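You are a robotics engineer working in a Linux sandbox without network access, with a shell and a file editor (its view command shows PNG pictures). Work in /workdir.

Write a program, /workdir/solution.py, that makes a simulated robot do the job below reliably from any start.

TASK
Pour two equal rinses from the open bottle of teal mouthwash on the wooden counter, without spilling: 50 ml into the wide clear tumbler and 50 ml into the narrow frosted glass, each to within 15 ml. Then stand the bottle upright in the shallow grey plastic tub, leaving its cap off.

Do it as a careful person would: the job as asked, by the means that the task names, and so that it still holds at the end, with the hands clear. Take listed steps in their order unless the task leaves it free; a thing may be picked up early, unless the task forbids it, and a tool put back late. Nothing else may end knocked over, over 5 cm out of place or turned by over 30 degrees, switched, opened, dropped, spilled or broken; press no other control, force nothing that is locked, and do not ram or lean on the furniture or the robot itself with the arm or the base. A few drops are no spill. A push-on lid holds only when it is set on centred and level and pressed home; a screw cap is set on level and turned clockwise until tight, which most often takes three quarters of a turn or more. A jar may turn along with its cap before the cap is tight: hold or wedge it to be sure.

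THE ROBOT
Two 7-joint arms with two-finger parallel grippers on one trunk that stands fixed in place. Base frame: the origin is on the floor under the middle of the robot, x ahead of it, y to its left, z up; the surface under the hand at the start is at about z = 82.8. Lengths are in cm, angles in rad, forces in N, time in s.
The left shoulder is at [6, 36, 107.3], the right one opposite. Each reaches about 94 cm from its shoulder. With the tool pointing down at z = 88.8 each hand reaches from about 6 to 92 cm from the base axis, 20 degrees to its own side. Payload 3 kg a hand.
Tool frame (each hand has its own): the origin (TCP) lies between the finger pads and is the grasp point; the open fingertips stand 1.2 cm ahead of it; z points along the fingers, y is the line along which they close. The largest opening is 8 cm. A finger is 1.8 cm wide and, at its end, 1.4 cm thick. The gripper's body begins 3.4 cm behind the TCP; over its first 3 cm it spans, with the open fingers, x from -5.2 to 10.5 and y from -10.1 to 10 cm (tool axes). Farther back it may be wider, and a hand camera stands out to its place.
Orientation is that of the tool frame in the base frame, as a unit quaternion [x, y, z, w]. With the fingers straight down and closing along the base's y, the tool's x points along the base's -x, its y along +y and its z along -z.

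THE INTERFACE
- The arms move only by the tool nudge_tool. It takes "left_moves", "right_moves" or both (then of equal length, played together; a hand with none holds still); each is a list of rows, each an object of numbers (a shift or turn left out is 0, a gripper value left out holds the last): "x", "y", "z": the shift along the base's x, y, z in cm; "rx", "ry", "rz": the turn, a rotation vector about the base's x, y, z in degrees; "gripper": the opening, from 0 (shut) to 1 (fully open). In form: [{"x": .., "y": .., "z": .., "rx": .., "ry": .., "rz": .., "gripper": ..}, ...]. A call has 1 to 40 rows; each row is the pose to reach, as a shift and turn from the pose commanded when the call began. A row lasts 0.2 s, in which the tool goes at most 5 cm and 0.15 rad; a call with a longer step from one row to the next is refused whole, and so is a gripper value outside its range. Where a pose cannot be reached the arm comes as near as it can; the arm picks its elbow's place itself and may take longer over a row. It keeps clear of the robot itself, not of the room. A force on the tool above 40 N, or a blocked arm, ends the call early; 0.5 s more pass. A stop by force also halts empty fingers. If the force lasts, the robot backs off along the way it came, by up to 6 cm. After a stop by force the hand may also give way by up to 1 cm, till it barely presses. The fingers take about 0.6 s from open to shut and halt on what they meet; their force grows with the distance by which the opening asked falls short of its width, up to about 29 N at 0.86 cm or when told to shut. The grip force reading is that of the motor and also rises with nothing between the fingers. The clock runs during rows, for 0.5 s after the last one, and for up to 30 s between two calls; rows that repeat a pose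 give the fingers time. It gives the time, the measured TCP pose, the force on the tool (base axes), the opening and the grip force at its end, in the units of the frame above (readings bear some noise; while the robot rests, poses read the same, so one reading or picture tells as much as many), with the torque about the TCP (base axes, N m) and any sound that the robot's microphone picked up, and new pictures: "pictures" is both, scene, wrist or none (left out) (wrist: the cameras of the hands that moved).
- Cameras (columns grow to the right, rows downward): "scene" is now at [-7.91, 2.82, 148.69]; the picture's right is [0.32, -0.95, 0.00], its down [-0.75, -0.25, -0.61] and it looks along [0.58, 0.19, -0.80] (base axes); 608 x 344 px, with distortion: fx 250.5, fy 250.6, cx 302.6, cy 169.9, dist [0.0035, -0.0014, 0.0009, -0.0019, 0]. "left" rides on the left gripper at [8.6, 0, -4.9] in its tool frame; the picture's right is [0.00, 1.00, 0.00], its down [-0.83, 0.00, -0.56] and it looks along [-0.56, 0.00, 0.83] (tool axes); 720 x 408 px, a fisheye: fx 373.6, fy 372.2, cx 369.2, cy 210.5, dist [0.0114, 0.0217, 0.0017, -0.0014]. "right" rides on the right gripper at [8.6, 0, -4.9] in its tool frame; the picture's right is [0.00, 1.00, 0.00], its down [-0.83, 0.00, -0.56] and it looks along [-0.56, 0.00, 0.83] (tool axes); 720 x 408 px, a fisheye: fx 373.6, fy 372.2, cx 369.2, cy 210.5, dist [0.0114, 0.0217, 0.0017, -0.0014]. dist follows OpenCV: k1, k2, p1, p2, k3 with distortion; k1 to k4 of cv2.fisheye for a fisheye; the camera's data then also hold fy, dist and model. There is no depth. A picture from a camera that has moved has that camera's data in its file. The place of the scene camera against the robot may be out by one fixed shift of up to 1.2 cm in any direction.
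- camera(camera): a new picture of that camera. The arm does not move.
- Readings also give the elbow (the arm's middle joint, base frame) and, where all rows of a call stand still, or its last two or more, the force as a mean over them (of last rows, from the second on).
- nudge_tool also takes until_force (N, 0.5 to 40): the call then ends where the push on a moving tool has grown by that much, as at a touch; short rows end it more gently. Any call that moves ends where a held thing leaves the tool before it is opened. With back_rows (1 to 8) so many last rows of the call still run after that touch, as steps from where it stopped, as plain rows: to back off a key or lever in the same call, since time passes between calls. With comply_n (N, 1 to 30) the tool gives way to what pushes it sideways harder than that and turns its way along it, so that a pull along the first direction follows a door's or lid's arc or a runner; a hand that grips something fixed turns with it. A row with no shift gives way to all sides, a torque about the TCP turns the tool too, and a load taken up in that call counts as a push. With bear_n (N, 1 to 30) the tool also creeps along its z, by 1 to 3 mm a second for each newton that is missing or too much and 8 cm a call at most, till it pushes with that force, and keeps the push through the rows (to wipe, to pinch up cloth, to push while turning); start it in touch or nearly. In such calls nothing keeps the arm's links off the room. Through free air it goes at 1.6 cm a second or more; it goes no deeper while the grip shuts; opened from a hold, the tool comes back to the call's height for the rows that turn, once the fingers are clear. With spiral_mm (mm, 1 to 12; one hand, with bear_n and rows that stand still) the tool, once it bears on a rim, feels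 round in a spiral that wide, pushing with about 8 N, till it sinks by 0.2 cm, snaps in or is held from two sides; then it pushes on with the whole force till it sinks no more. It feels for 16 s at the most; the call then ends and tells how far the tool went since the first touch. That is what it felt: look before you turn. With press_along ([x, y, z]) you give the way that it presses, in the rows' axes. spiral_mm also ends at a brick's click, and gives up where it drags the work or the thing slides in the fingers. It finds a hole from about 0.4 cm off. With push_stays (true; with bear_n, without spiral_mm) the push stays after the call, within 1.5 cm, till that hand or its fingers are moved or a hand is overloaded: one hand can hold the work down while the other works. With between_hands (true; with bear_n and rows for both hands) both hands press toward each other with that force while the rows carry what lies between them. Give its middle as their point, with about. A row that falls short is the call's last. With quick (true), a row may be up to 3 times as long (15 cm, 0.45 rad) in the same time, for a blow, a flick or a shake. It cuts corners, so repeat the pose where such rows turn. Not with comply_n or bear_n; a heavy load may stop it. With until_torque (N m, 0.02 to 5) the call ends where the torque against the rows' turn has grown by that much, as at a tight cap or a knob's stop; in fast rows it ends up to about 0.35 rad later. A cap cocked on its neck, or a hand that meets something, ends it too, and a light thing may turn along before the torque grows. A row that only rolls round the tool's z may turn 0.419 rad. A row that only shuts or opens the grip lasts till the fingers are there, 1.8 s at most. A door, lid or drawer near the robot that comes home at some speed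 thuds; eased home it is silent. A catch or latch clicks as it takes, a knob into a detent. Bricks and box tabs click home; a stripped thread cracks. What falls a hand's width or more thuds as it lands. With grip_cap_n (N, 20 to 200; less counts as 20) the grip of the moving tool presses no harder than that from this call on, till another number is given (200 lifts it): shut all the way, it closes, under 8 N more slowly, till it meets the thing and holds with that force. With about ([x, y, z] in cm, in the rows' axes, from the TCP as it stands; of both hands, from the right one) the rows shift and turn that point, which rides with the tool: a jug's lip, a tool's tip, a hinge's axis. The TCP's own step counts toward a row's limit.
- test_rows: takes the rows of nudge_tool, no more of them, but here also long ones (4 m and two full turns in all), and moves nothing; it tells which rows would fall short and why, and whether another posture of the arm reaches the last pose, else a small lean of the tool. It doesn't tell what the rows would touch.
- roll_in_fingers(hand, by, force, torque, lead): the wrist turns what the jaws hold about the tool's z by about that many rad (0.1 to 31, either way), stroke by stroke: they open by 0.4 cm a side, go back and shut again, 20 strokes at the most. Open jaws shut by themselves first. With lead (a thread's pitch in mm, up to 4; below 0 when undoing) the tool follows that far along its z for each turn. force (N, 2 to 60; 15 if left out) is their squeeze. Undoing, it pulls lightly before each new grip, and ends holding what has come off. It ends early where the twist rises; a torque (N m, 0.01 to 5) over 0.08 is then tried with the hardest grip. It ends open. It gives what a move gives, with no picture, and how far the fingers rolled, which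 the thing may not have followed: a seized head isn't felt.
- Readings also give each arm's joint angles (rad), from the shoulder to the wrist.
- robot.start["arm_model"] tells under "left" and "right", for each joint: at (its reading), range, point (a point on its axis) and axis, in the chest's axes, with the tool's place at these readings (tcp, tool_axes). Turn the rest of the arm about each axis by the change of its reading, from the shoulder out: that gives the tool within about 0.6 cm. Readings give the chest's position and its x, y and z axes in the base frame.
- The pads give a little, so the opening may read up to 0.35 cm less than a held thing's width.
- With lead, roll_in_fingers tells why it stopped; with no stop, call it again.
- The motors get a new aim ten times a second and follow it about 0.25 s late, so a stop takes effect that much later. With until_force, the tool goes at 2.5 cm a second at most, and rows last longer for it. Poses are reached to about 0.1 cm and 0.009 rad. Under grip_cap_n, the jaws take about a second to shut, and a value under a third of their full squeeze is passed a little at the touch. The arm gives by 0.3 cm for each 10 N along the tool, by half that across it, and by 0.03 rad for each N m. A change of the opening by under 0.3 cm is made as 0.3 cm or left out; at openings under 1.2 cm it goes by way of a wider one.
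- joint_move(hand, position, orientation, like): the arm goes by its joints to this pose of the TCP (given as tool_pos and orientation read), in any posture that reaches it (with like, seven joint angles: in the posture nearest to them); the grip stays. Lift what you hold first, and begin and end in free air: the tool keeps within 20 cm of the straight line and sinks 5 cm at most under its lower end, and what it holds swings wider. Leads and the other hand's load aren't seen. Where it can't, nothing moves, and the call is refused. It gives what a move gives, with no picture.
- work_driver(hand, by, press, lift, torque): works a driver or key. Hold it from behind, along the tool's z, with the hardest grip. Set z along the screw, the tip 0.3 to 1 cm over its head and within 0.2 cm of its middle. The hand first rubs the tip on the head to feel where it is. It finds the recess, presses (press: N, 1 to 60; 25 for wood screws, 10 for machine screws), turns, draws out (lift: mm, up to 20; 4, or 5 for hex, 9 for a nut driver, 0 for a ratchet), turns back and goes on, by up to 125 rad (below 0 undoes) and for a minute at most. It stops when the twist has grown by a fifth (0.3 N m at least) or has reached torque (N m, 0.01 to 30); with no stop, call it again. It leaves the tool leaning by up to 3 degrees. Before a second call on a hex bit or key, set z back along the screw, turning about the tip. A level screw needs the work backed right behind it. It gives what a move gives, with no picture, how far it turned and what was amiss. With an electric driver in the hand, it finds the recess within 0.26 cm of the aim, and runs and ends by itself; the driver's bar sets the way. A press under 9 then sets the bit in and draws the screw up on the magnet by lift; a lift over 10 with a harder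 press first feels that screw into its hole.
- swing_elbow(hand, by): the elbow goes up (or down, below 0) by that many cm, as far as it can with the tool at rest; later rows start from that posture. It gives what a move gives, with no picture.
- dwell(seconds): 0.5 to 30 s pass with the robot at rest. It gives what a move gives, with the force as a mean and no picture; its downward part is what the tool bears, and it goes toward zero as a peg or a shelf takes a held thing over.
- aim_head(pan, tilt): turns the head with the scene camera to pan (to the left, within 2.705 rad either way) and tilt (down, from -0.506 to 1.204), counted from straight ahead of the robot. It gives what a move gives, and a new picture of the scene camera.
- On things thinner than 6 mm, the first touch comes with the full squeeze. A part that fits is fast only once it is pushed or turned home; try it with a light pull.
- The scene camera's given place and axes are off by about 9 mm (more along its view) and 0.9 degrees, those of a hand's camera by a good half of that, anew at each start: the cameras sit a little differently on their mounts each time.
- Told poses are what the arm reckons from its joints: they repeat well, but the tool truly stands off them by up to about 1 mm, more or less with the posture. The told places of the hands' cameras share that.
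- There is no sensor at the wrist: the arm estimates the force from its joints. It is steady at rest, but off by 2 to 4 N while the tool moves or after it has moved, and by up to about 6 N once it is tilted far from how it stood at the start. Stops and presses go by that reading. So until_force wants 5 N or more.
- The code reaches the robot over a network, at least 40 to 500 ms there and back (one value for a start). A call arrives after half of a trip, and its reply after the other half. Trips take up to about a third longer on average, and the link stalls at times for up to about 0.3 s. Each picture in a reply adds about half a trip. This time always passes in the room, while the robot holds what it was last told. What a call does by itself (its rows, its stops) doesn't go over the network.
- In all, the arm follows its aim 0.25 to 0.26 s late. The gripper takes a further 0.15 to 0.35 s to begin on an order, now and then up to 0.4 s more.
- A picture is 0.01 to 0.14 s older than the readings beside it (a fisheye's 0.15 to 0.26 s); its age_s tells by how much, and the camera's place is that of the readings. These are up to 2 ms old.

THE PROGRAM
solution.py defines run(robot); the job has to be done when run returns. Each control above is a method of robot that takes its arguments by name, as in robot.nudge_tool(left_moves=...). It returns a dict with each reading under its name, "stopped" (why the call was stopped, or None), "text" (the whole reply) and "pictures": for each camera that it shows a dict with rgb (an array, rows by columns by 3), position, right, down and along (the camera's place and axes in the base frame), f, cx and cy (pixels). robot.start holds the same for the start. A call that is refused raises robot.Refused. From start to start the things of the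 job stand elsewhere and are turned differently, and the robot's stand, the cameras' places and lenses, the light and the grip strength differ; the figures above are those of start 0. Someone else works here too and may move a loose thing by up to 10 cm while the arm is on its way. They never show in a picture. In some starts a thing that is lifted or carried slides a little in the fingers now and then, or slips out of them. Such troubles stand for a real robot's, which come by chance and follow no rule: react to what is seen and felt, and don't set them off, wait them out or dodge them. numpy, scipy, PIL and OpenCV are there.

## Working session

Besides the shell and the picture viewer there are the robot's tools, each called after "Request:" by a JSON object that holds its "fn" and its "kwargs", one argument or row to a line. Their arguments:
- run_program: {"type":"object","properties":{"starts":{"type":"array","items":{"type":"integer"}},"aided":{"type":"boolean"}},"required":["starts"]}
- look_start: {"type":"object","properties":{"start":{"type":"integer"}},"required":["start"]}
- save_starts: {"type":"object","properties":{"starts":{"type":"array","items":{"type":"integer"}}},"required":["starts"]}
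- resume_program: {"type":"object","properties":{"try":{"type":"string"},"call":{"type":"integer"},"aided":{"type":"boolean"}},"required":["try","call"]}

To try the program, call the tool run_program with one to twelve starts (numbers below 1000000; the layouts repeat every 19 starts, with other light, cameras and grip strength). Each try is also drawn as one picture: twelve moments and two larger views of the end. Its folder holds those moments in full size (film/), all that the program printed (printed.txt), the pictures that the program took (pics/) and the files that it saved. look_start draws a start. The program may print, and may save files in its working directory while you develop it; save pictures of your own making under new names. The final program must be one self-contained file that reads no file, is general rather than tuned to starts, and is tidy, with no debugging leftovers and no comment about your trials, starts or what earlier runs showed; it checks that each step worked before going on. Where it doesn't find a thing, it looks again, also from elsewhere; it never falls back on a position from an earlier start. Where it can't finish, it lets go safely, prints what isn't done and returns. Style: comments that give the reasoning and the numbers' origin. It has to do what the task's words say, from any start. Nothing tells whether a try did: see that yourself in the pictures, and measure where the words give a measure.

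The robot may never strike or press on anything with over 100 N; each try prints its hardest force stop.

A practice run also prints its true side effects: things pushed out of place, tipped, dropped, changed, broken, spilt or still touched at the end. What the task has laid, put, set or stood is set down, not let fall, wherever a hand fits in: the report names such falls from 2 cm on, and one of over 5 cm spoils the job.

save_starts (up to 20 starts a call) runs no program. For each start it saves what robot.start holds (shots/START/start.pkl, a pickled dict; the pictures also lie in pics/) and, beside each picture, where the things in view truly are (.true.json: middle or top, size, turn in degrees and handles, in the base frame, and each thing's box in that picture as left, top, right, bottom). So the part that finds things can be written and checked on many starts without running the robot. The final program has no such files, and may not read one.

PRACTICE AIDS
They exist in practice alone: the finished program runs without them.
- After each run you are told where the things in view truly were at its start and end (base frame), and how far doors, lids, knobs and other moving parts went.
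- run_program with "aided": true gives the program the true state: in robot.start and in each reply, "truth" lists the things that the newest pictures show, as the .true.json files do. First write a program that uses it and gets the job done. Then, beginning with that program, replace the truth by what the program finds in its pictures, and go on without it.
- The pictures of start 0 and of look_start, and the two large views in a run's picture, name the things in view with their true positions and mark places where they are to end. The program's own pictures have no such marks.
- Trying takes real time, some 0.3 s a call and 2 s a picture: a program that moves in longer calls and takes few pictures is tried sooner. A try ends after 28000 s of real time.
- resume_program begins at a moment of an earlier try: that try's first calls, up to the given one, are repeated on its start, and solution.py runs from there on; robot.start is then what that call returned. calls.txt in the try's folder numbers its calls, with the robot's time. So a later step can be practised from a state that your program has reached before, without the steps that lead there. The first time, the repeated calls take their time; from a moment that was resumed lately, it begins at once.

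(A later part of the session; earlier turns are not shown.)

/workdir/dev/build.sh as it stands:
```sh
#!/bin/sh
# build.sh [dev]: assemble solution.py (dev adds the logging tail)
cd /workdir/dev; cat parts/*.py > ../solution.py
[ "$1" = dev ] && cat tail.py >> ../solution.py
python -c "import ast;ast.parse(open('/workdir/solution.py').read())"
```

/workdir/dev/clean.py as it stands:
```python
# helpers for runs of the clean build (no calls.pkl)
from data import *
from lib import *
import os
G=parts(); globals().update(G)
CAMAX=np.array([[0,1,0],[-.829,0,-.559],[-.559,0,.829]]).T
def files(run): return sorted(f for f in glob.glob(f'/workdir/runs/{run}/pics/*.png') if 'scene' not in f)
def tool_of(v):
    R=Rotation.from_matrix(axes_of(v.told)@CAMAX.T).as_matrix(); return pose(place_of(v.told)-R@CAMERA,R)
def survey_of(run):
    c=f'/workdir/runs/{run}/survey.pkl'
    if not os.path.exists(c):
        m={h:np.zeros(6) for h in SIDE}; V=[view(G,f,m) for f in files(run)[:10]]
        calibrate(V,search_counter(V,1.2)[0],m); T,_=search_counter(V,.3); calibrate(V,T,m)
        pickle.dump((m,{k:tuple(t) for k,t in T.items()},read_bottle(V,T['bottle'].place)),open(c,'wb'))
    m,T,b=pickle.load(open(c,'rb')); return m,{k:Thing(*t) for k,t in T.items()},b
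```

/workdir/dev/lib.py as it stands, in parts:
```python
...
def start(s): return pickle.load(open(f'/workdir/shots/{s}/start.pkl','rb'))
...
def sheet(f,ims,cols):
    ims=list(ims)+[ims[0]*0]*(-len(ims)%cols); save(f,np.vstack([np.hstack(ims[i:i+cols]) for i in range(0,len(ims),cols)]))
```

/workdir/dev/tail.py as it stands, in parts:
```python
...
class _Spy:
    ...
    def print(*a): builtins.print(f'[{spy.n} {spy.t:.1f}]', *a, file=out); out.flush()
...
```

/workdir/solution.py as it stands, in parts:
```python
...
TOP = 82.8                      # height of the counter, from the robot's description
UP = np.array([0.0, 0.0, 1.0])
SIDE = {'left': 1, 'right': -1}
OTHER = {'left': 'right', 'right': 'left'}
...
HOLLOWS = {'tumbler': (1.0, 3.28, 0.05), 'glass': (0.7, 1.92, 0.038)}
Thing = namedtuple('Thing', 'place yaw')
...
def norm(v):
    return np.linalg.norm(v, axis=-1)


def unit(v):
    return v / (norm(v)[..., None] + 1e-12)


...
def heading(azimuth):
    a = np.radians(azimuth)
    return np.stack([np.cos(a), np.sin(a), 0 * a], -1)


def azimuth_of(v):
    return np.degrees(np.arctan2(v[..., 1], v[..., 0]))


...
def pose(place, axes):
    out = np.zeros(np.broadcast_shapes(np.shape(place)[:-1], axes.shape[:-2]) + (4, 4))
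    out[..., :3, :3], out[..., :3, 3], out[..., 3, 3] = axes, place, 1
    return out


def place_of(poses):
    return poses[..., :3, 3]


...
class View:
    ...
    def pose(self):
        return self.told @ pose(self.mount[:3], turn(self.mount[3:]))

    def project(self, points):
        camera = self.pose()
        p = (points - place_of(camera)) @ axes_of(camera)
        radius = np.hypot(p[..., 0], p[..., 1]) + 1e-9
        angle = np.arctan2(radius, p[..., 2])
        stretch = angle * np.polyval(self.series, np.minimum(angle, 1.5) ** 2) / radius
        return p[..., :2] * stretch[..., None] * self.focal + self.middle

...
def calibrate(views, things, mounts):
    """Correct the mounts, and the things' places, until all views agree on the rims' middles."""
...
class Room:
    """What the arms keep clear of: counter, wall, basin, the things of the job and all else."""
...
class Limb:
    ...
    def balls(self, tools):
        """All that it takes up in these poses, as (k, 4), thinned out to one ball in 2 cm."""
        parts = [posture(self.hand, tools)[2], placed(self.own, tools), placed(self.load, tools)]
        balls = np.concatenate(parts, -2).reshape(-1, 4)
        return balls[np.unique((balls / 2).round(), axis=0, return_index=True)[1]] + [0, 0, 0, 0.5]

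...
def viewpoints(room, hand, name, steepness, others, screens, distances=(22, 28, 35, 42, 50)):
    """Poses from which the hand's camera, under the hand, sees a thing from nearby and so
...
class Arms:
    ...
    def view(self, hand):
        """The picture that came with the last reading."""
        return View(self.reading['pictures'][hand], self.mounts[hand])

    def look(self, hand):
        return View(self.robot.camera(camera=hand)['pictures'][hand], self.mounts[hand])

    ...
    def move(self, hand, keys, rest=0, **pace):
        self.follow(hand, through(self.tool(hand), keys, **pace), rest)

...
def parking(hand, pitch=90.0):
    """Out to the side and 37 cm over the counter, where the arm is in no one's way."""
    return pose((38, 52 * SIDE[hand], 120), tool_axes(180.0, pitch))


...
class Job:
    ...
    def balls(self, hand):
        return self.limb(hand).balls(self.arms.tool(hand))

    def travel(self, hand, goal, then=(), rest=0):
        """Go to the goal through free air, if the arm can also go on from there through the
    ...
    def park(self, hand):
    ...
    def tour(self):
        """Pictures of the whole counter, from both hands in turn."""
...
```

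View /tmp/m.png

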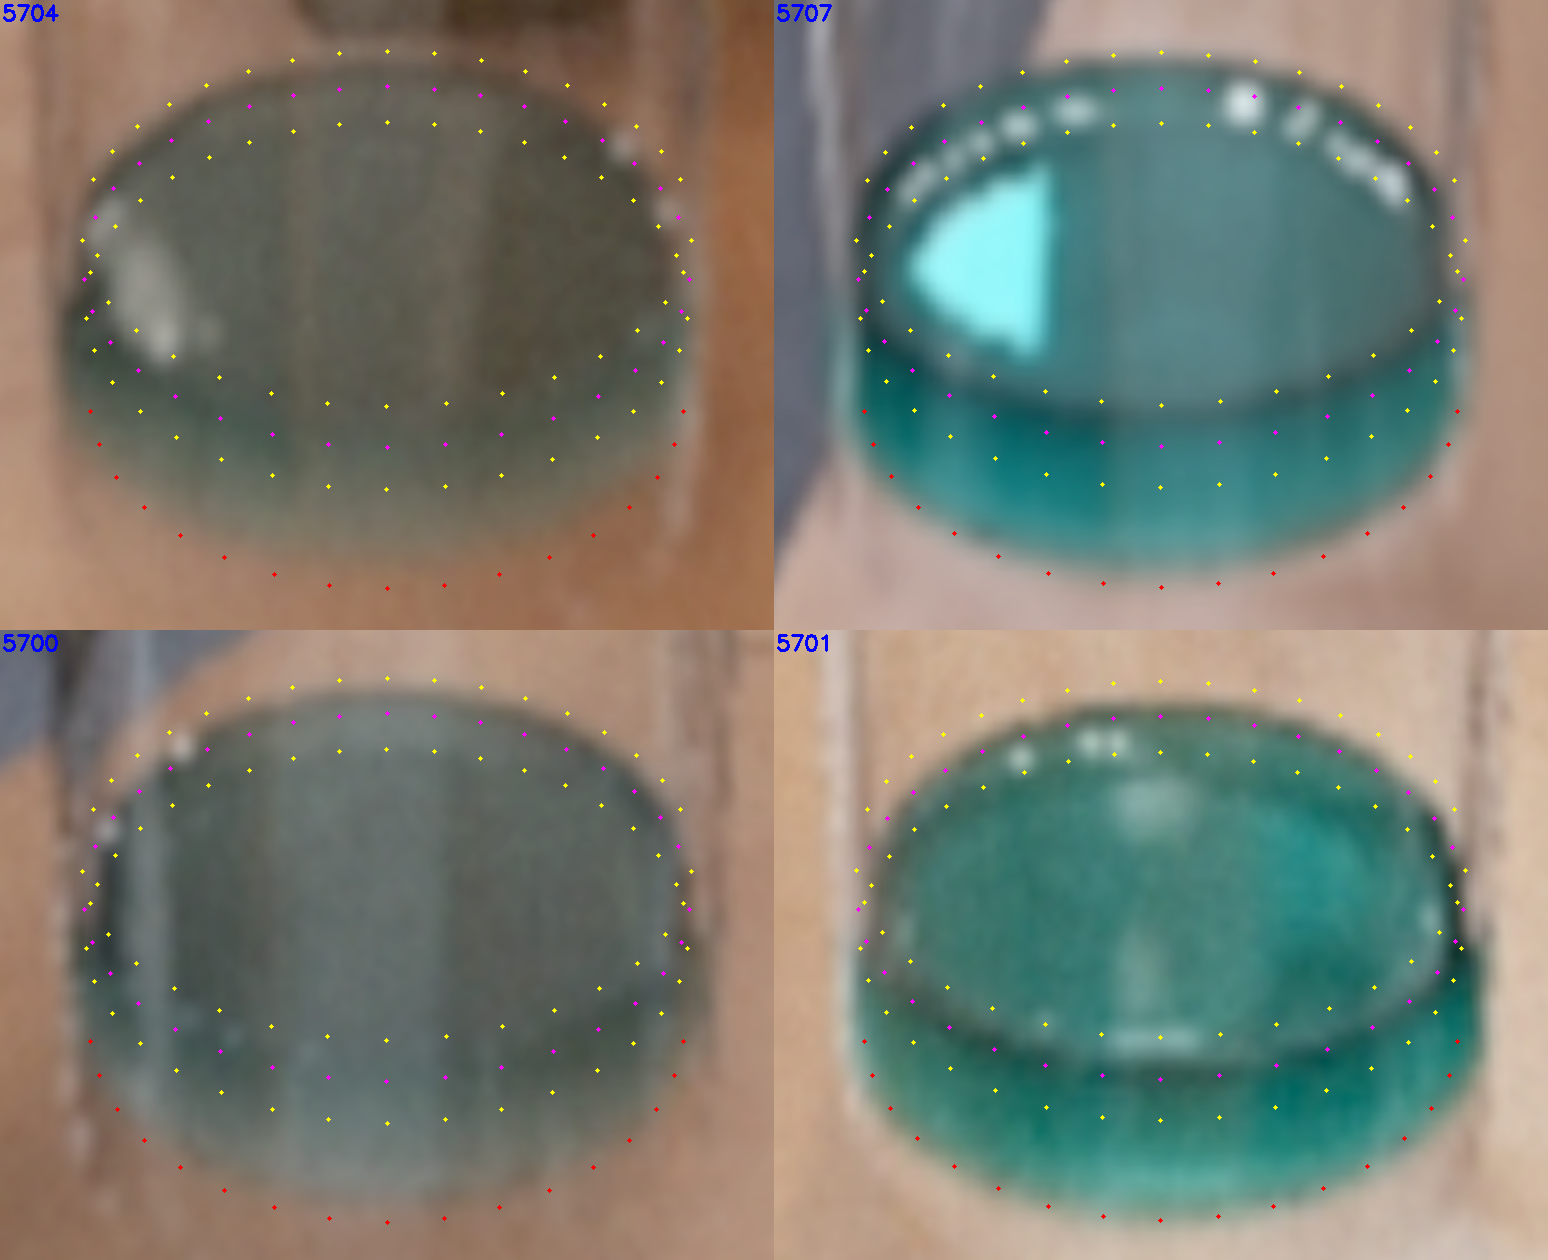

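```bash
cd /workdir/dev; sed -n 1,400p parts/70_job.py
```

```text
# ---------------------------------------------------------------------------- the job

def parking(hand, pitch=90.0):
    """Out to the side and 37 cm over the counter, where the arm is in no one's way."""
    return pose((38, 52 * SIDE[hand], 120), tool_axes(180.0, pitch))


def survey_poses(hand):
    """Four views from 35 cm over the counter.  The wrist turns by 135 degrees between them,
    which sets the errors of the camera's mount apart from those of the things' places."""
    s = SIDE[hand]
    return [pose((x, s * y - 4, z), tool_axes(180.0 + s * swing, pitch))
            for x, y, z, swing, pitch in ((67, 18, 119, -85, 82), (54, 17, 116, -35, 82),
                                          (49, 0, 121, 0, 85), (58, -8, 117, 50, 82))]


class Hold:
    """The bottle in a hand, meant for these steps.  first and seen are its slides from the place
    that this style of grip gives it, as the hand's camera saw them at first and last."""

    def __init__(self, hand, style, steps, seen):
        self.hand, self.style, self.steps = hand, style, steps
        self.first = self.seen = seen
        self.first_grip = self.grip()
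        self.out_of_sight = False

    def grip(self):
        """The tool's pose in the bottle's frame.  At first the bottle stood centred between the
        pads, so only the shift along its wide side was real, and the rest is the camera's error."""
        return np.linalg.inv(displaced(np.eye(4), self.seen - self.first * [0, 1, 1, 1])) @ GRIPS[self.style]

    def slid(self):
        return norm(place_of(self.grip()) - place_of(self.first_grip))

    def spent(self):
        """Whether a pour has to be broken off.  After sliding by 3 cm the pads are all but off
        the flat faces; half of that is kept for the way to a new grip."""
        return self.slid() > 1.4 or self.out_of_sight

    def worn(self):
        """Whether the grip is half spent, and so unfit to begin a pour."""
        return self.slid() > 0.7 or self.out_of_sight

    def track(self, view, tool, opening):
        """Follow the bottle's slides.  It mostly sits still, so another place, anywhere on its way down
        and out of the fingers, has to match clearly better."""
        bottle = tool @ np.linalg.inv(GRIPS[self.style])
        seen, score = fit_collar(view, bottle, self.seen, (-0.12, 0.12), (-0.12, 0.12), (-0.15, 0.15))
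        # Fingers that are under 3 cm apart hold the shoulder or the neck: the bottle has sunk by over 3 cm.
        sunk = opening < 3
        anywhere = np.r_[self.first[:3], self.seen[3]]
        other, rival = fit_collar(view, bottle, anywhere, (-1.2, 2.7), (-0.3, 0.3), (-6.3, -3 if sunk else 0.45))
        outdated = sunk and self.slid() < 3
        if outdated or rival > score + 0.15:
            seen, score = other, rival
        if outdated or score > 0.39:
            self.seen = fit_lean(view, bottle, seen)
        elif self.seen[3] < self.first[3] - 3:
            # The weight of a tipped bottle swings its neck back; from about 14 degrees on, that takes
            # the collar out of the picture.  Without such a lean it is only hidden for the moment.
            self.out_of_sight = True


class Job:
    def __init__(self, robot):
        self.arms = Arms(robot)
        self.todo = [*RINSES, 'tub']
        self.poured = dict.fromkeys(RINSES, 0.0)
        self.room = self.hold = self.filled = None
        self.marks = {}             # how well each (hand, style of grip, step) can be done
        self.mishaps = Counter()    # how often each (hand, style of grip) and each rinse has gone wrong
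        self.tried = None           # the last (hand, style of grip) that was tried
        self.failed_trips = []      # (from, to) of the moves that an arm did not get through
        self.half_hidden = set()    # things that a picture missed, though a search found them unmoved

    # ------------------------------------------------------------------------ going places

    def limb(self, hand):
        return Limb(hand, self.arms.opening(hand), None if hand in self.free_hands() else self.hold.grip())

    def balls(self, hand):
        return self.limb(hand).balls(self.arms.tool(hand))

    def travel(self, hand, goal, then=(), rest=0):
        """Go to the goal through free air, if the arm can also go on from there through the
        poses in then, and back.  Returns whether it went."""
        trip = np.array([self.arms.tool(hand), goal])
        if any(np.allclose(trip, failed, atol=0.5) for failed in self.failed_trips):
            return False
        onward = [through(goal, [*then, *then[-2::-1], goal], spin=16.0)] if len(then) else []
        for path in routes(self.room, self.limb(hand), *trip, self.balls(OTHER[hand])):
            if self.arms.reaches(hand, np.concatenate([path] + onward)):
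                try:
                    self.arms.follow(hand, path, rest)
                except Setback:
                    self.failed_trips.append(trip)
                    raise
                return True
        return False

    def park(self, hand):
        if norm(place_of(self.arms.tool(hand)) - place_of(parking(hand))) < 2:
            return
        for _ in range(3):
            if self.travel(hand, parking(hand, 90.0 if hand in self.free_hands() else 70.0)):
                return
            self.arms.move(hand, [shifted(self.arms.tool(hand), 5 * UP)])
        raise Setback(f'the {hand} arm finds no way out')

    # ------------------------------------------------------------------------ looking

    def tour(self):
        """Pictures of the whole counter, from both hands in turn."""
        views = []
        for hand in ('right', 'left'):
            for tool in survey_poses(hand):
                self.arms.move(hand, [tool], rest=1)
                views.append(self.arms.look(hand))
            self.arms.move(hand, [parking(hand)])
        return views

    def closer_views(self, name):
        """Up to four pictures of where a thing is thought to be, from well apart, by the free hands."""
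        views, seen_from = [], []
        for hand in self.free_hands():
            others = self.balls(OTHER[hand])
            for _, tool in viewpoints(self.room, hand, name, 50, others, others)[:150]:
                fresh = all(norm(place_of(tool) - place) > 16 for place in seen_from)
                if len(views) < 4 and fresh and self.travel(hand, tool, rest=1):
                    views.append(self.arms.look(hand))
                    seen_from.append(place_of(tool))
            self.park(hand)
        return views

    def survey(self):
        """Find the things, the room and the cameras' true mounts, and see how full the bottle is."""
        views = [self.arms.view(hand) for hand in SIDE]
        self.arms.move('left', [parking('left')])
        views += self.tour()
        calibrate(views, search_counter(views, 1.2)[0], self.arms.mounts)
        for attempt in range(3):
            things, scores = search_counter(views, 0.3)
            calibrate(views, things, self.arms.mounts)
            self.room = Room(views, things)
            weakest = min(scores, key=scores.get)
            if scores[weakest] > 0.55:
                break
            if attempt == 2:
                raise Unfinished(f'the {weakest} was not found')
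            views += self.closer_views(weakest)
        yaw, level = read_bottle(views, things['bottle'].place)
        things['bottle'] = things['bottle']._replace(yaw=yaw)
        self.filled = (level - FLASK_FLOOR) * FLASK_SECTION

    def find_again(self, name):
        """Look for a thing up to 13 cm from where it was; returns whether it was found."""
        things = self.room.things
        for _ in range(2):
            views = self.closer_views(name)
            thing, score = search_near(views, name, things[name], 13) if views else (None, 0)
            if score > 0.3:
                things[name] = thing._replace(yaw=read_bottle(views, thing.place)[0]) if name == 'bottle' else thing
                self.marks.clear()
            if score > 0.5:
                return True
        return False

    def locate(self, name, view):
        """Make sure that a thing still stands where it did, and correct its place.  The picture is
        from just over it and places it to 0.2 cm.  Part of a rim may be hidden, but not of the collar."""
        thing = self.room.things[name]
        place, score = sight(view, name, thing, 2.0)
        if score > (0.6 if name == 'bottle' else 0.4) and norm(place - thing.place) < 1.3:
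            self.room.things[name] = Thing(place, fit_yaw(view, place) if name == 'bottle' else thing.yaw)
        elif name not in self.half_hidden:
            raise Missing(name)

    def track(self, view=None):
        """See how the bottle sits in the fingers; returns the picture."""
        hand = self.hold.hand
        if self.arms.opening(hand) < 1.0:
            raise Missing('bottle', 'in the fingers any more')
        view = view or self.arms.look(hand)
        self.hold.track(view, self.arms.tool(hand), self.arms.opening(hand))
        return view

    def held_bottle(self):
        return self.arms.tool(self.hold.hand) @ np.linalg.inv(self.hold.grip())

    # ------------------------------------------------------------------------ choosing hands

    def content(self):
        return self.filled - sum(self.poured.values())

    def remains(self, name):
        """What the bottle is to keep after the rinse in this glass."""
        return self.filled - RINSE * (RINSES.index(name) + 1)

    def ways(self, hand, grip, step):
        if step == 'tub':
            return tub_stands(self.room, hand, grip)
        return pours(self.room, hand, grip, step, self.remains(step))

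    def prospects(self):
        """For each hand and style of grip, the steps that it does well from now on without a
        new grip, and a mark for them.  Well is a mark of 1.2, or as good as any other's."""
        options = list(itertools.product(SIDE, range(len(GRIPS))))
        for (hand, style), step in itertools.product(options, self.todo):
            if (hand, style, step) not in self.marks:
                ways = self.ways(hand, GRIPS[style], step)
                self.marks[hand, style, step] = ways[0][0] if ways else -np.inf
        best = {step: max(self.marks[(*option, step)] for option in options) for step in self.todo}
        if best[self.todo[0]] == -np.inf:
            raise Unfinished(f'neither arm reaches the {self.todo[0]}')
        prospects = {}
        for option in options:
            marks = {step: self.marks[(*option, step)] for step in self.todo}
            steps = list(itertools.takewhile(lambda step: marks[step] > min(1.2, best[step] - 0.25), self.todo))
            # The less steep grip lies deeper on the flask, so it wins a tie.
            worth = sum(1 + marks[step] / 4 for step in steps) - 0.2 * option[1] - 2 * self.mishaps[option]
            prospects[option] = steps, worth
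        return prospects

    # ------------------------------------------------------------------------ taking and setting down

    def take(self):
        """Take the bottle with the hand and grip that get farthest, and lift it."""
        bottle = self.room.things['bottle']
        ends = pose(bottle.place, about(2, bottle.yaw + np.array([0.0, 180.0])))
        options = []
        for (hand, style), (steps, worth) in self.prospects().items():
            for mark, end in ranked(rate_stands(self.room, hand, GRIPS[style], ends), ends):
                # A cramped way to the bottle, with a mark under 1.4, soon costs more than a new grip.
                options.append((worth + 2.5 * min(mark, 1.4) + mark / 4, hand, style, steps, end))
        for _, hand, style, steps, end in sorted(options, key=lambda option: -option[0]):
            self.tried = hand, style
            self.park(OTHER[hand])
            if abs(self.arms.opening(hand) - OPEN) > 0.3:
                self.arms.set_fingers(hand, OPEN)
            grip = GRIPS[style]
            if self.travel(hand, end @ shifted(grip, BACK_OFF), [end @ grip, end @ shifted(grip, LIFT)], rest=1):
                return self.grasp(hand, style, steps, end)
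        raise Unfinished('neither hand can get at the bottle')

    def grasp(self, hand, style, steps, bottle):
        """From over the mouth, close on the bottle and lift it, gently at first.  If it turns out to
        stand over 10 degrees askew, the hand's way was checked for the wrong yaw, and nothing is done."""
        arms, grip = self.arms, GRIPS[style]
        self.locate('bottle', arms.look(hand))
        seen = self.room.things['bottle']
        swing = wrap(seen.yaw - azimuth_of(bottle[:3, 0]), 180)
        if abs(swing) > 10:
            return
        bottle = pose(seen.place, about(2, swing) @ axes_of(bottle))
        arms.move(hand, [bottle @ shifted(grip, share * BACK_OFF) for share in (0.85, 0)], step=1.5)
        arms.set_fingers(hand, 0)
        view, held = arms.look(hand), arms.tool(hand) @ np.linalg.inv(grip)
        seen, score = fit_collar(view, held, np.zeros(4), (-0.9, 0.9), (-0.3, 0.3), (-0.4, 0.7))
        # The pads give, so the opening reads up to 0.35 cm less than the flask's thickness.
        if abs(arms.opening(hand) - (HELD - 0.15)) > 0.4 or score < 0.35 or abs(seen[0]) > 0.8:
            self.let_go(hand, bottle @ shifted(grip, BACK_OFF))
            raise Setback('the fingers did not close on the bottle\'s flat faces')
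        self.hold = Hold(hand, style, steps, fit_lean(view, held, seen))
        arms.follow(hand, shifted(arms.tool(hand), np.multiply.outer([0.04, 0.12, 0.25, 0.45, 0.7, 1], LIFT)))

    def let_go(self, hand, clear):
        """Open the fingers and draw them off the standing bottle, to the pose clear."""
        self.hold = None
        self.arms.set_fingers(hand, OPEN)
        self.arms.move(hand, [clear], step=1.5, rest=1)

    def set_down(self, bottle):
        """Lower the bottle from LIFT over this pose until it stands, let go, and see that it stands."""
        arms, hand = self.arms, self.hold.hand
        # It is felt down from above the tub's rim; the arm stops 0.25 s late, so it ends slowly.
        self.track()
        arms.move(hand, [shifted(bottle, height * UP) @ self.hold.grip() for height in (11, 3.8)], step=3.0)
        self.track()
        for height, step in ((0.7, 0.5), (-1.8, 0.2), (-1.8, 0.2)):
            met = arms.feel(hand, shifted(bottle, height * UP) @ self.hold.grip(), step)
            self.track()
            foot = place_of(self.held_bottle()) - place_of(bottle)
            # A touch between the tub's rim and its floor may be a drift of the force.  If it lasts,
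            # it is the floor, met by the edge of a leaning bottle.
            if met and not 0.7 < foot[2] < 1.6:
                break
        if not met or foot[2] > 1.6:
            arms.move(hand, [shifted(arms.tool(hand), LIFT - foot[2] * UP)], step=3.0)
            raise Setback('the bottle met something on its way down' if met else 'the bottle met no floor')
        self.room.things['bottle'] = Thing(np.r_[(place_of(bottle) + foot)[:2], TOP], azimuth_of(bottle[:3, 0]))
        self.let_go(hand, shifted(arms.tool(hand), axes_of(bottle) @ BACK_OFF))
        self.locate('bottle', arms.look(hand))

    def go_over(self, stands):
        """Carry the bottle to LIFT over the first of these poses that the arm reaches; returns it."""
        grip = self.hold.grip()
        for _, bottle in stands[:6]:
            then = [bottle @ grip, bottle @ shifted(grip, BACK_OFF)]
            if self.travel(self.hold.hand, shifted(bottle, LIFT) @ grip, then):
                return bottle
        return None

    def stand_aside(self, takers):
        """Stand the bottle on free wood, where one of the takers (hand, style, worth) can get at it."""
        hand, grip = self.hold.hand, self.hold.grip()
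        self.park(OTHER[hand])
        now = self.arms.tool(hand)
        spots = self.room.free_spots()
        spot, yaw = grid(range(len(spots)), range(0, 360, 15))
        bottles = pose(spots[spot.astype(int)], about(2, yaw))
        # A near place is preferred, the more so if the bottle has slid; a cm counts like two degrees.
        effort = norm(place_of(bottles) - place_of(now)) + np.abs(wrap(yaw - yaw_and_lean(now)[0])) / 2
        marks = rate_stands(self.room, hand, grip, bottles) - effort * (1 + 3 * self.hold.slid()) / 150
        best = np.argsort(-marks)[:400]
        bottles, marks = bottles[best], marks[best]
        if takers:
            ends = [bottles, bottles @ pose(0 * UP, about(2, 180.0))]
            marks = marks + np.max([rate_stands(self.room, taker, GRIPS[style], end) + worth
                                    for taker, style, worth in takers for end in ends], 0)
        bottle = self.go_over(ranked(marks, bottles))
        if bottle is None:
            raise Setback('no place was reached to stand the bottle')
        self.set_down(bottle)

    # ------------------------------------------------------------------------ the steps

    def pour_plans(self, name):
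        """Ways to pour with this hold, by how well they can be done and watched: each with the
        holding hand's poses, and with poses from which the other hand's camera sees the glass."""
        hand, grip = self.hold.hand, self.hold.grip()
        limb, plans = self.limb(hand), []
        for mark, way in self.ways(hand, grip, name)[:12]:
            tools = way.sweep(self.room, grip, self.remains(name))
            options = viewpoints(self.room, OTHER[hand], name, 30, limb.balls(tools), limb.balls(tools[-5:]))
            if options:
                plans.append((mark + 0.7 * options[0][0], way, tools, [tool for _, tool in options[:12]]))
        return [plan[1:] for plan in sorted(plans, key=lambda plan: -plan[0])]

    def pour(self, name):
        """Work on a glass's rinse; returns False if this hold cannot get at it."""
        hand, watcher = self.hold.hand, OTHER[self.hold.hand]
        self.park(watcher)
        for way, tools, lookouts in self.pour_plans(name):
            if self.travel(hand, tools[0], tools[1:], rest=1):
                self.locate(name, self.track())
                if self.hold.worn():
                    return True
                if any(self.travel(watcher, tool) for tool in lookouts):
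                    self.fill(way)
                    return True
        return False

    def fill(self, way):
        """Pour, and top up, until the glass holds its rinse or the bottle needs a new grip."""
        arms, name, hand = self.arms, way.name, self.hold.hand
        self.locate(name, self.track())
        try:
            # The gauge's first picture is taken 12 degrees short of the flow, with the hand's shadow in place.
            arms.follow(hand, self.tipping(way, tilt_for(self.content(), way.roll) - 12))
            gauge = Gauge(name, self.room.things[name].place, arms.look(OTHER[hand]), self.poured[name])
            for _ in range(3):
                self.track()
                if self.hold.spent():
                    return
                self.dose(way, gauge)
                print(f'The {name} holds {self.poured[name]:.0f} ml.')
                # A top-up brings about 10 ml, so it is worth it only if 7 ml are missing.
                if self.poured[name] > RINSE - 7:
                    self.todo.remove(name)
                    return
            # The glass's place or the bottle's tilt must be wrong: a search and a new grip set both right.
            self.hold.steps = []
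            self.mishaps[name] += 1
            raise (Setback if self.mishaps[name] < 3 else Unfinished)(f'the {name} does not fill up to a rinse')
        finally:
            arms.follow(hand, self.tipping(way, ENTRY_TILT))

    def tipping(self, way, tilt, spin=8.0):
        """The holding hand's path to this tilt, with the lip over the glass all the way."""
        tilts = tilts_between(tilt_of(self.held_bottle()), tilt, 0.9 * spin)[1:]
        return through(self.arms.tool(self.hold.hand), way.tools(self.room, self.hold.grip(), tilts), spin=spin)

    def dose(self, way, gauge):
        """Tip the bottle bit by bit, by what the other hand's camera reads in the glass.  The flow
        dies away in about 2 s at each tilt, so the glass is bound for what it holds plus 2 s of the
        present flow.  That is kept a fifth over what was missing: safe however late a reply comes,
        and brisk to the end, for a trickle may drip beside the glass."""
        arms, name, hand = self.arms, way.name, self.hold.hand
        content, missing = self.content(), RINSE - self.poured[name]
        onset, enough = (tilt_for(content - out, way.roll) for out in (0, missing))
        per_degree = 20 / (tilt_for(content - 20, way.roll) - onset)
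        # The stream starts about 3 degrees past the reckoned onset, which is sure to 3 degrees.
        tilt = onset - 3
        times, levels = [arms.reading['time_s']], [self.poured[name]]
        for _ in range(30):
            own, watching = arms.follow_in_view(hand, self.tipping(way, tilt, 3.0))
            self.poured[name] = max(gauge.read(watching), levels[-1])
            times.append(arms.reading['time_s'])
```

View /workdir/runs/022_start5707/film.png

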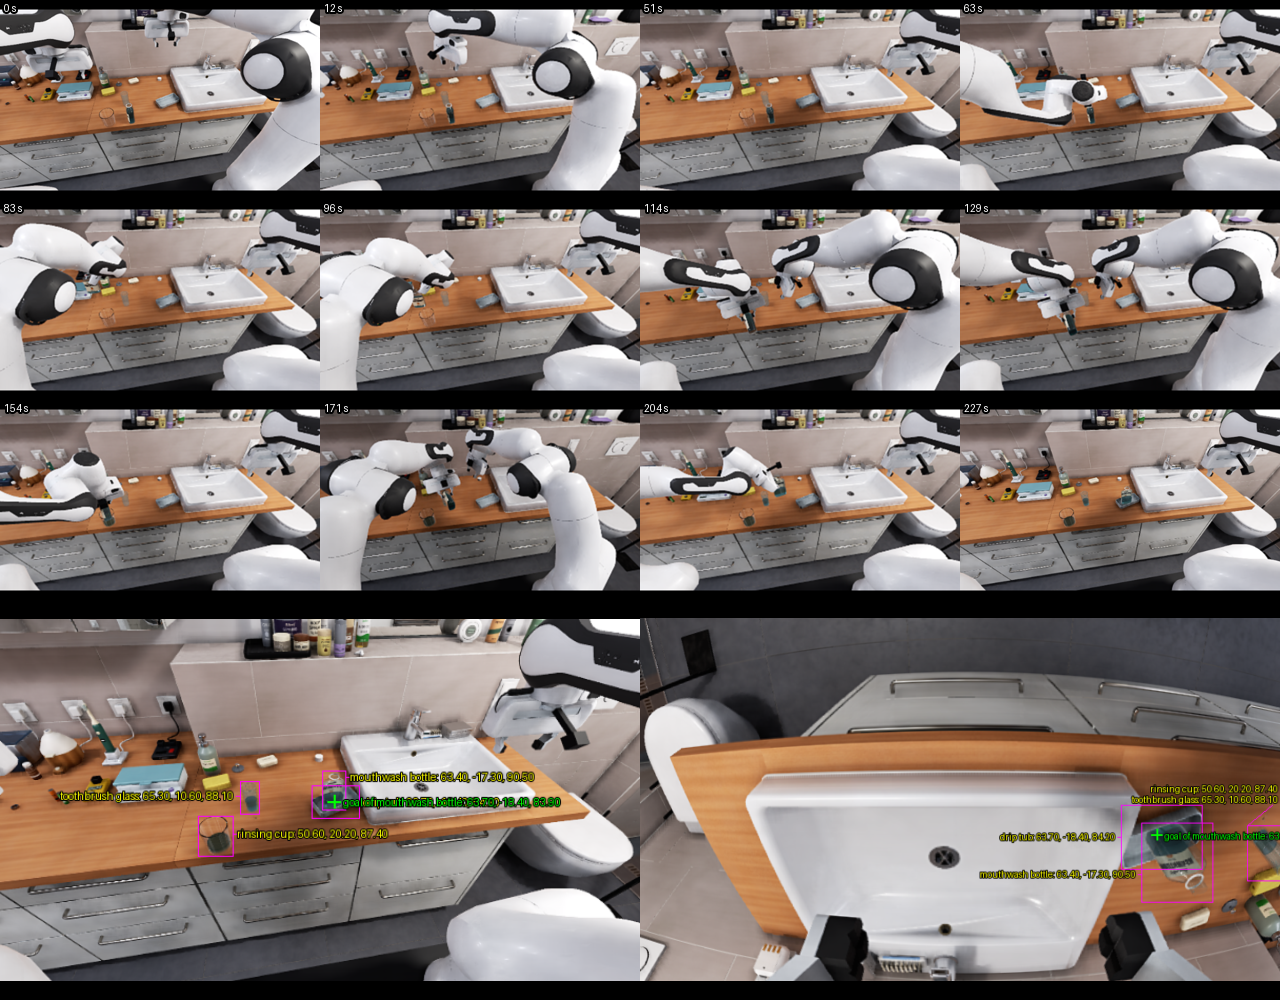

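```bash
cd /workdir/dev; sed -n 400,520p parts/70_job.py; grep -n "def viewpoints" -A48 parts/50_plan.py; tail -5 /workdir/runs/022_start5707/calls.txt; tail -3 /workdir/runs/022_start5704/calls.txt; tail -3 /workdir/runs/022_start5705/calls.txt
```

```text
            times.append(arms.reading['time_s'])
            levels.append(self.poured[name])
            flow = np.polyfit(times[-3:], levels[-3:], 1)[0]
            # Stop now if that comes nearer to a rinse than after another round.  What runs out
            # until the bottle is tipped back is about half of what a round brings.  Too little
            # can be topped up and too much cannot, so a round counts as the larger of two guesses.
            if levels[-1] + max(flow * (times[-1] - times[-2]), levels[-1] - levels[-2]) > RINSE:
                break
            self.track(own)
            short = RINSE + missing / 5 - levels[-1] - 2 * flow
            # Half of the correction in each round damps the gauge's noise.  If the tilt gets 10 degrees
            # past what should do, the bottle is tipped back and the glass is read at rest.
            tilt = tilt_of(self.held_bottle()) + np.clip(0.5 * short / per_degree, -2, 2)
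            if tilt > enough + 10 or self.hold.spent():
                break
        arms.follow(hand, self.tipping(way, tilt - 12), rest=3)
        self.poured[name] = gauge.read(arms.look(OTHER[hand]))

    def put_in_tub(self):
        """Stand the bottle in the tub; returns False if this hold cannot get at it."""
        hand, grip = self.hold.hand, self.hold.grip()
        self.park(OTHER[hand])
        # Right over the tub the bottle would hide it, so the hand first looks from beside or behind it.
        looks = [(shifted(bottle, LIFT + axes_of(bottle) @ aside) @ grip, bottle)
                 for _, bottle in self.ways(hand, grip, 'tub')[:3] for aside in ((0, 14, 0), (0, -14, 0), (-17, 0, 0))]
        here = place_of(self.arms.tool(hand))
        for tool, bottle in sorted(looks, key=lambda l: norm(place_of(l[0]) - here) - 20 * posture(hand, l[0])[0]):
            if self.travel(hand, tool, [shifted(bottle, LIFT) @ grip, bottle @ grip], rest=1):
                self.locate('tub', self.track())
                break
        bottle = self.go_over(self.ways(hand, self.hold.grip(), 'tub'))
        if bottle is None:
            return False
        self.set_down(bottle)
        self.locate('tub', self.arms.look(hand))
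        return True

    def advance(self):
        """Do the next thing that brings the job on."""
        if not self.hold:
            # A standing bottle whose middle is 1.5 cm within the tub's rim can only be in the tub.
            things = self.room.things
            if self.todo == ['tub'] and gap_to('tub', things['tub'], things['bottle'].place + UP) < -1.5:
                self.todo.clear()
            else:
                self.take()
            return
        self.track()
        hold, step = self.hold, self.todo[0]
        # The way into the tub is no longer than that to a new grip, but it needs the bottle's exact pose.
        if step not in hold.steps or (hold.out_of_sight if step == 'tub' else hold.worn()):
            self.stand_aside([(*option, worth) for option, (steps, worth) in self.prospects().items() if steps])
        elif not (self.put_in_tub() if step == 'tub' else self.pour(step)):
            self.marks[hold.hand, hold.style, step] = -np.inf
            hold.steps = []

    def recover(self, setback):
        """Look for what was missed, or else for what the hand was bound for."""
        things, missed = self.room.things, isinstance(setback, Missing)
        name = setback.name if missed else self.todo[0] if self.hold else 'bottle'
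        self.mishaps[self.tried] += not missed
        if self.hold and name == 'bottle':
            # A bottle that slipped as it was lifted stands right under the hand.
            hand, last, self.hold = self.hold.hand, self.held_bottle(), None
            things[name] = Thing(np.r_[place_of(last)[:2], TOP], 0.0)
            self.arms.set_fingers(hand, OPEN)
            return self.locate(name, self.arms.look(hand))
        if self.hold and self.hold.spent():
            # A search takes longer than such a grip may last.
            self.stand_aside([])
        for hand in sorted(SIDE, key=lambda hand: hand not in self.free_hands()):
            self.park(hand)
        before = things[name].place
        if not self.find_again(name) and missed:
            raise Unfinished(f'the {name} no longer stands where it was, and was not found near there')
        if missed and name != 'bottle' and norm(things[name].place - before) < 0.7:
            self.half_hidden.add(name)

    def free_hands(self):
        return [hand for hand in SIDE if not (self.hold and self.hold.hand == hand)]

    def work(self):
        """The job takes five to ten advances; the limits only keep it from going on for ever."""
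        self.survey()
        setbacks, pending = 0, None
        for _ in range(80):
            try:
                if pending:
                    self.recover(pending)
                pending = None
                self.advance()
            except Setback as setback:
                print(f'Setback: {setback}.')
                setbacks, pending = setbacks + 1, pending if isinstance(pending, Missing) else setback
            if not self.todo or setbacks > 15:
                break
        if self.todo:
            raise Unfinished('there were too many setbacks')

    def leave(self):
        """Stand the bottle somewhere if it is still held, and take the hands away."""
        for _ in range(3 if self.room else 0):
            try:
                if self.hold:
                    self.stand_aside([])
                for hand in SIDE:
                    self.park(hand)
                return
            except Setback as setback:
                print(f'Setback: {setback}.')
                self.hold = None if isinstance(setback, Missing) else self.hold


def run(robot):
    job = Job(robot)
    try:
        job.work()
    except (Unfinished, Setback) as reason:
        print(f'Stopped: {reason}.')
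    finally:
        job.leave()
111:def viewpoints(room, hand, name, steepness, others, screens, distances=(22, 28, 35, 42, 50)):
112-    """Poses from which the hand's camera, under the hand, sees a thing from nearby and so
113-    many degrees above the level, the best first.  The arm keeps clear of the balls in others,
114-    and its sight of those in screens."""
115-    azimuth, slope, distance, pan = grid(range(0, 360, 10), steepness + np.array([0, 8, 16]), distances, (0, -28, 28))
116-    target = room.things[name].place + 3 * UP
117-    away = np.sin(np.radians(slope))[:, None] * UP - np.cos(np.radians(slope))[:, None] * heading(azimuth)
118-    axes = tool_axes(azimuth + pan + 180, 180 - 34 - slope)
119-    tools = pose(target + distance[:, None] * away - axes @ CAMERA, axes)
120-    marks = Limb(hand, 8.0).rate(room, tools[:, None], others=others, least=2.0)
121-    # The cone from the camera to the thing's foot, as a row of balls that shrink toward the camera.
122-    share = np.linspace(0.08, 1, 16)
123-    cone = np.dstack([target + (distance[:, None] * share)[..., None] * away[:, None],
124-                      np.tile((1 - share) * 3.5, (len(tools), 1))])
125-    clear = np.minimum(room.gap(cone[..., :3], (name, 'counter')) - cone[..., 3], gap_between(cone, screens)).min(1)
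126-    # Bare wood is the best ground to see mouthwash against, and the dark floor past the counter's edge the worst.
127-    behind = target - 2 * UP + 9 * heading(azimuth)
128-    ground = np.clip(room.gap(behind, ('counter', name)), 0, 3) / 8 + np.minimum(behind[:, 0] - room.front - 2, 0) / 4
129-    marks += np.clip(clear, -2, 1.5) / 2 + ground - (slope - steepness) / 25 - distance / 18 - np.abs(pan) / 100
130-    return ranked(np.where(clear > -1.5, marks, -np.inf), tools)
154 218.8 s test_rows
155 218.8 s test_rows
156 218.9 s test_rows
157 224.1 s nudge_tool
158 227.0 s nudge_tool
93 152.0 s camera
94 152.3 s test_rows
95 156.3 s nudge_tool
116 178.3 s camera
117 178.6 s test_rows
118 182.0 s nudge_tool
```

```bash
cd /workdir/dev; cat parts/60_drive.py; cat data.py
```

```text
# ---------------------------------------------------------------------------- driving

class Arms:
    """The robot's controls, in terms of poses."""

    def __init__(self, robot):
        self.robot, self.reading = robot, robot.start
        self.mounts = {hand: np.zeros(6) for hand in SIDE}

    def tool(self, hand):
        axes = Rotation.from_quat(self.reading[hand + '_orientation']).as_matrix()
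        return pose(self.reading[hand + '_tool_pos'], axes)

    def opening(self, hand):
        return self.reading[hand + '_gripper_width']

    def view(self, hand):
        """The picture that came with the last reading."""
        return View(self.reading['pictures'][hand], self.mounts[hand])

    def look(self, hand):
        return View(self.robot.camera(camera=hand)['pictures'][hand], self.mounts[hand])

    def turns(self, hand, path):
        """The rotation vectors from the hand to each pose; they go on smoothly past half a turn."""
        q = Rotation.from_matrix(axes_of(path) @ axes_of(self.tool(hand)).T).as_quat()
        q *= np.cumprod(np.where(dot(q, np.vstack([[0, 0, 0, 1], q[:-1]])) < 0, -1, 1))[:, None]
        return 2 * np.degrees(np.arctan2(norm(q[:, :3]), q[:, 3]))[:, None] * unit(q[:, :3])

    def rows(self, hand, path):
        """Rows count from the commanded pose, which is the measured one to 0.1 cm."""
        moves = np.column_stack([place_of(path) - place_of(self.tool(hand)), self.turns(hand, path)])
        return {hand + '_moves': [dict(zip(('x', 'y', 'z', 'rx', 'ry', 'rz'), row)) for row in moves.tolist()]}

    def reaches(self, hand, path):
        some = np.unique(np.linspace(len(path) - 1, 0, 40).round().astype(int))
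        try:
            return 'every row is in reach' in self.robot.test_rows(**self.rows(hand, path[some]))['text']
        except self.robot.Refused:
            return False

    def nudge(self, **arguments):
        """One call; returns whether it ended at the touch that until_force asked for."""
        try:
            self.reading = self.robot.nudge_tool(**arguments)
        except self.robot.Refused as refusal:
            raise Setback(f'a move was refused ({refusal})') from refusal
        stopped = self.reading['stopped'] or ''
        if 'left the tool' in stopped:
            raise Missing('bottle', 'in the fingers any more')
        if stopped and 'until_force' not in arguments:
            raise Setback(f'an arm was {stopped}')
        return bool(stopped)

    def follow(self, hand, path, rest=0):
        """Go along the path, 0.2 s for each pose, and stay for rest rows at its end."""
        ahead = np.concatenate([path] + [path[-1:]] * rest)
        while len(ahead):
            count = (norm(self.turns(hand, ahead[:40])) < 175).cumprod().sum()
            self.nudge(**self.rows(hand, ahead[:count]))
            error = np.linalg.inv(ahead[count - 1]) @ self.tool(hand)
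            if norm(place_of(error)) > 1.0 or norm(turn_of(axes_of(error))) > 4:
                raise Setback(f'the {hand} arm fell short')
            ahead = ahead[count:]

    def move(self, hand, keys, rest=0, **pace):
        self.follow(hand, through(self.tool(hand), keys, **pace), rest)

    def follow_in_view(self, hand, path):
        """A short move that ends with a picture from each hand: (this hand's, the other's)."""
        self.nudge(**self.rows(hand, path), **{OTHER[hand] + '_moves': [{'x': 0.0}] * len(path)}, pictures='wrist')
        return self.view(hand), self.view(OTHER[hand])

    def feel(self, hand, goal, step):
        """Go toward the goal until the hand meets something; returns whether it did.
        The force reading drifts by up to 4 N on the move, so a touch is 8 N."""
        return self.nudge(**self.rows(hand, glide(self.tool(hand), goal, step)), until_force=8)

    def set_fingers(self, hand, opening):
        self.nudge(**{hand + '_moves': [{'gripper': opening / 8}]})
import pickle,glob,numpy as np,sys
sys.path.insert(0,'/workdir/dev')
KEY={'bottle':'mouthwash bottle','tumbler':'rinsing cup','glass':'toothbrush glass','tub':'drip tub'}
def parts(*names):
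    g={}
    for f in sorted(glob.glob('/workdir/dev/parts/*.py')):
        if not names or any(n in f for n in names): exec(compile(open(f).read(),f,'exec'),g)
    return g
def sets(pat='007_*'):
    for d in sorted(glob.glob('/workdir/runs/'+pat)):
        log=pickle.load(open(d+'/log.pkl','rb')); T=log[7][4]
        yield d.split('_')[-1],log,{k:(np.array(T[v]['centre'][:2]+[82.8]),T[v]['yaw']+(90 if k=='tub' else 0)) for k,v in KEY.items()}

def start_pics(s):
    from lib import load_cam
    d=glob.glob(f'/workdir/runs/007_{s}')[0]; out=[]
    for h in('left','right'):
        c=load_cam(f'{d}/pics/000_{h}.png'); out.append((h,dict(c.d,rgb=c.rgb)))
    return out
def layout_room(G,s,things=None):
    base,L=pickle.load(open('/workdir/dev/layouts.pkl','rb')); o,T=L[s]
    r=G['Room'].__new__(G['Room']); r.things={k:G['Thing'](*v) for k,v in (things or T).items()}
    r.front,r.wall,r.basin,r.clutter=base['front']+o[0],base['wall']+o[0],base['basin']+o[1],base['clutter']
    r.sheet=G['Sheet'](np.array([20,-75])+o,np.array([21,-74])+o,.5); return r
def calls(run):
    d=glob.glob(f'/workdir/runs/{run}')[0]; return d,pickle.load(open(d+'/calls.pkl','rb'))
def tr(reply,name):
    return next((t for t in reply.get('truth',[]) if t['name']==KEY[name]),None)
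def pic(G,d,n,hand,mounts):
    from lib import load_cam
    c=load_cam(f'{d}/pics/{n:03d}_{hand}.png'); return G['View'](dict(c.d,rgb=c.rgb),mounts[hand])
def pics_of(d,L):
    """call number -> {hand: png}, by the order of the calls that gave pictures"""
    files=sorted(f for f in glob.glob(d+'/pics/*.png') if not f.split('/')[-1].startswith('000'))
    groups={}
    for f in files: groups.setdefault(f.split('/')[-1][:3],{})[f.split('_')[-1][:-4]]=f
    ns=[n for n,k,kw,r,st,who in L if k=='camera' or kw.get('pictures')]
    return dict(zip(ns,groups.values()))
def view(G,f,mounts):
    from lib import load_cam
    c=load_cam(f); return G['View'](dict(c.d,rgb=c.rgb),mounts[f.split('_')[-1][:-4]])
```

```bash
cd /workdir/dev; cat > measure_tail.py <<'E'


# ---- throwaway: low close-ups for measuring levels
def run(robot):
    job = Job(robot); arms = job.arms
    at_end = robot.start['time_s'] > 60
    spots = SPOTS
    things = {k: Thing(np.r_[v[:2], TOP], v[2]) for k, v in spots.items() if k != 'end'}
    job.arms.move('left', [parking('left')]) if not at_end else None
    views = job.tour()
    cal = {k: t for k, t in things.items() if not (at_end and k == 'bottle')}
    calibrate(views, cal, arms.mounts)
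    if at_end:
        things['bottle'] = Thing(np.r_[spots['end'][:2], TOP], spots['end'][2])
    print('mounts', {h: m.round(3).tolist() for h, m in arms.mounts.items()})
    job.room = Room(views, things)
    for name in (('tumbler', 'glass', 'bottle') if at_end else ('bottle',)):
        seen = []
        for hand in SIDE:
            others = job.balls(OTHER[hand]); n = 0
            for _, tool in viewpoints(job.room, hand, name, 6, others, others, (14, 17, 21, 26))[:200]:
                if n < 2 and all(norm(place_of(tool) - p) > 12 for p in seen) and job.travel(hand, tool, rest=3):
                    arms.look(hand); seen.append(place_of(tool)); n += 1
                    print(name, hand, place_of(tool).round(1))
            job.park(hand)
E
(cat solution_022.py; echo "SPOTS = {'tub': (63.7,-18.4,111), 'tumbler': (50.6,20.2,0), 'bottle': (51.6,7.2,7), 'glass': (65.3,10.6,0), 'end': (63.4,-17.3,96)}"; cat measure_tail.py) > /workdir/solution.py; head -4 /workdir/runs/022_start5707/calls.txt
```

```text
1 2.5 s nudge_tool
2 5.7 s nudge_tool
3 5.8 s camera
4 7.9 s nudge_tool
```

Request:
{"fn": "resume_program", "kwargs": {
  "try": "022_start5707",
  "call": 158,
  "aided": true
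}}

```text
start 5707: the program ran to its end; ended at 308 s after 50 calls; force stops 0; side effects: none; picture: runs/023_start5707/film.png
truly, at the start (base frame, cm): mouthwash bottle middle [51.6, 7.2, 90.1], turned -173.0 degrees; rinsing cup middle [50.6, 20.2, 87.4], turned -90.0 degrees; toothbrush glass middle [65.3, 10.6, 88.1], turned 163.0 degrees; drip tub middle [63.7, -18.4, 84.2], turned 21.0 degrees
truly, at the end (base frame, cm): mouthwash bottle middle [63.4, -17.3, 90.5], turned 96.0 degrees; rinsing cup middle [50.6, 20.2, 87.4], turned -90.0 degrees; toothbrush glass middle [65.3, 10.6, 88.1], turned 163.0 degrees; drip tub middle [63.7, -18.4, 84.2], turned 21.0 degrees
truly, parts that move: soap dispenser pump slides from 0 (shut) to 14 (open) mm: -0 at the start, -0 to -0 on the way, -0 at the end; ultraviolet box start button slides from 0 (shut) to 3 (open) mm: -0 at the start, -0 to -0 on the way, -0 at the end; top vanity drawer slides from 0 (shut) to 350 (open) mm: 0 at the start, 0 to 0 on the way, 0 at the end; ultraviolet box lid turns from 0 (shut) to 100 (open) degrees: -0 at the start, -0 to -0 on the way, -0 at the end; battery tester test button slides from 0 (shut) to 3 (open) mm: -0 at the start, -0 to -0 on the way, -0 at the end; top right bench drawer slides from 0 (shut) to 380 (open) mm: 0 at the start, 0 to 0 on the way, 0 at the end; middle vanity drawer slides from 0 (shut) to 350 (open) mm: 0 at the start, 0 to 0 on the way, 0 at the end
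mounts {'left': [0.758, -0.576, -0.498, 0.221, -0.332, 0.536], 'right': [-0.087, -0.157, -0.184, 0.094, -0.405, 0.252]}
tumbler left [51.9 27.7 91. ]
tumbler left [43.2 36.8 92. ]
tumbler right [50.6  8.6 91.4]
tumbler right [41.1 18.5 94.4]
glass left [66.9 15.  90.7]
glass left [62.4 26.9 92. ]
glass right [61.5  4.  91. ]
glass right [75.4  1.8 91.4]
```

```bash
cd /workdir/dev; cp /workdir/solution.py measure_5707.py; ./build.sh; cmp solution_022.py /workdir/solution.py && echo restored; ls /workdir/runs/023_start5707/pics | grep png | tail -12; cat > t81.py <<'E'
from clean import *
def depth(name,v):
    f,r,g=HOLLOWS[name]; d=np.arange(0,8,.01); return np.interp(v,np.pi*(r+g*d/2)**2*d,d)
def big(v,name,p,label,ppc=90):
    cam=place_of(v.pose()); away=unit((p-cam)*[1,1,0]); side=np.cross(away,UP); w=4.3; top=5.7 if name=='tumbler' else 6.2
    U,W=np.meshgrid(np.arange(-w,w,1/ppc),np.arange(top,top-7,-1/ppc))
    im=cv2.remap(v.rgb.astype(np.uint8),*np.moveaxis(v.project(p+U[...,None]*side+W[...,None]*UP).astype(np.float32),-1,0),cv2.INTER_CUBIC)
    im=(255*(im/255.)**.7).astype(np.uint8); f,r,g=HOLLOWS[name]
    for ml,c,az in[(0,(255,0,0),180)]+[(m,c,a) for a in (0,180) for m,c in((35,(255,255,0)),(50,(255,0,255)),(65,(255,255,0)))]:
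        dd=depth(name,ml); Q=p+heading(azimuth_of(away)+az+np.r_[-80:81:10])*(r+g*dd)+(f+dd)*UP; k=((p-cam)@away)/((Q-cam)@away); X=cam+(Q-cam)*k[:,None]-p
        for a,b in zip(X@side,X[:,2]): cv2.circle(im,(int((a+w)*ppc),int((top-b)*ppc)),2,c,-1)
    cv2.putText(im,label+' cam %s'%((cam-p).round(1)),(2,20),0,.7,(0,0,255),2); return im
m={'left':np.array([0.758,-0.576,-0.498,0.221,-0.332,0.536]),'right':np.array([-0.087,-0.157,-0.184,0.094,-0.405,0.252])}
F=files('023_start5707')[-8:]
sheet('/tmp/m.png',[big(view(G,f,m),'tumbler',np.r_[50.6,20.2,TOP],f[-13:]) for f in F[:4]],2)
sheet('/tmp/m2.png',[big(view(G,f,m),'glass',np.r_[65.3,10.6,TOP],f[-13:]) for f in F[4:]],2)
E
python t81.py
```

```text
restored
198_left.png
200_left.png
202_left.png
204_left.png
209_left.png
212_left.png
218_right.png
221_right.png
227_left.png
230_left.png
235_right.png
238_right.png
```

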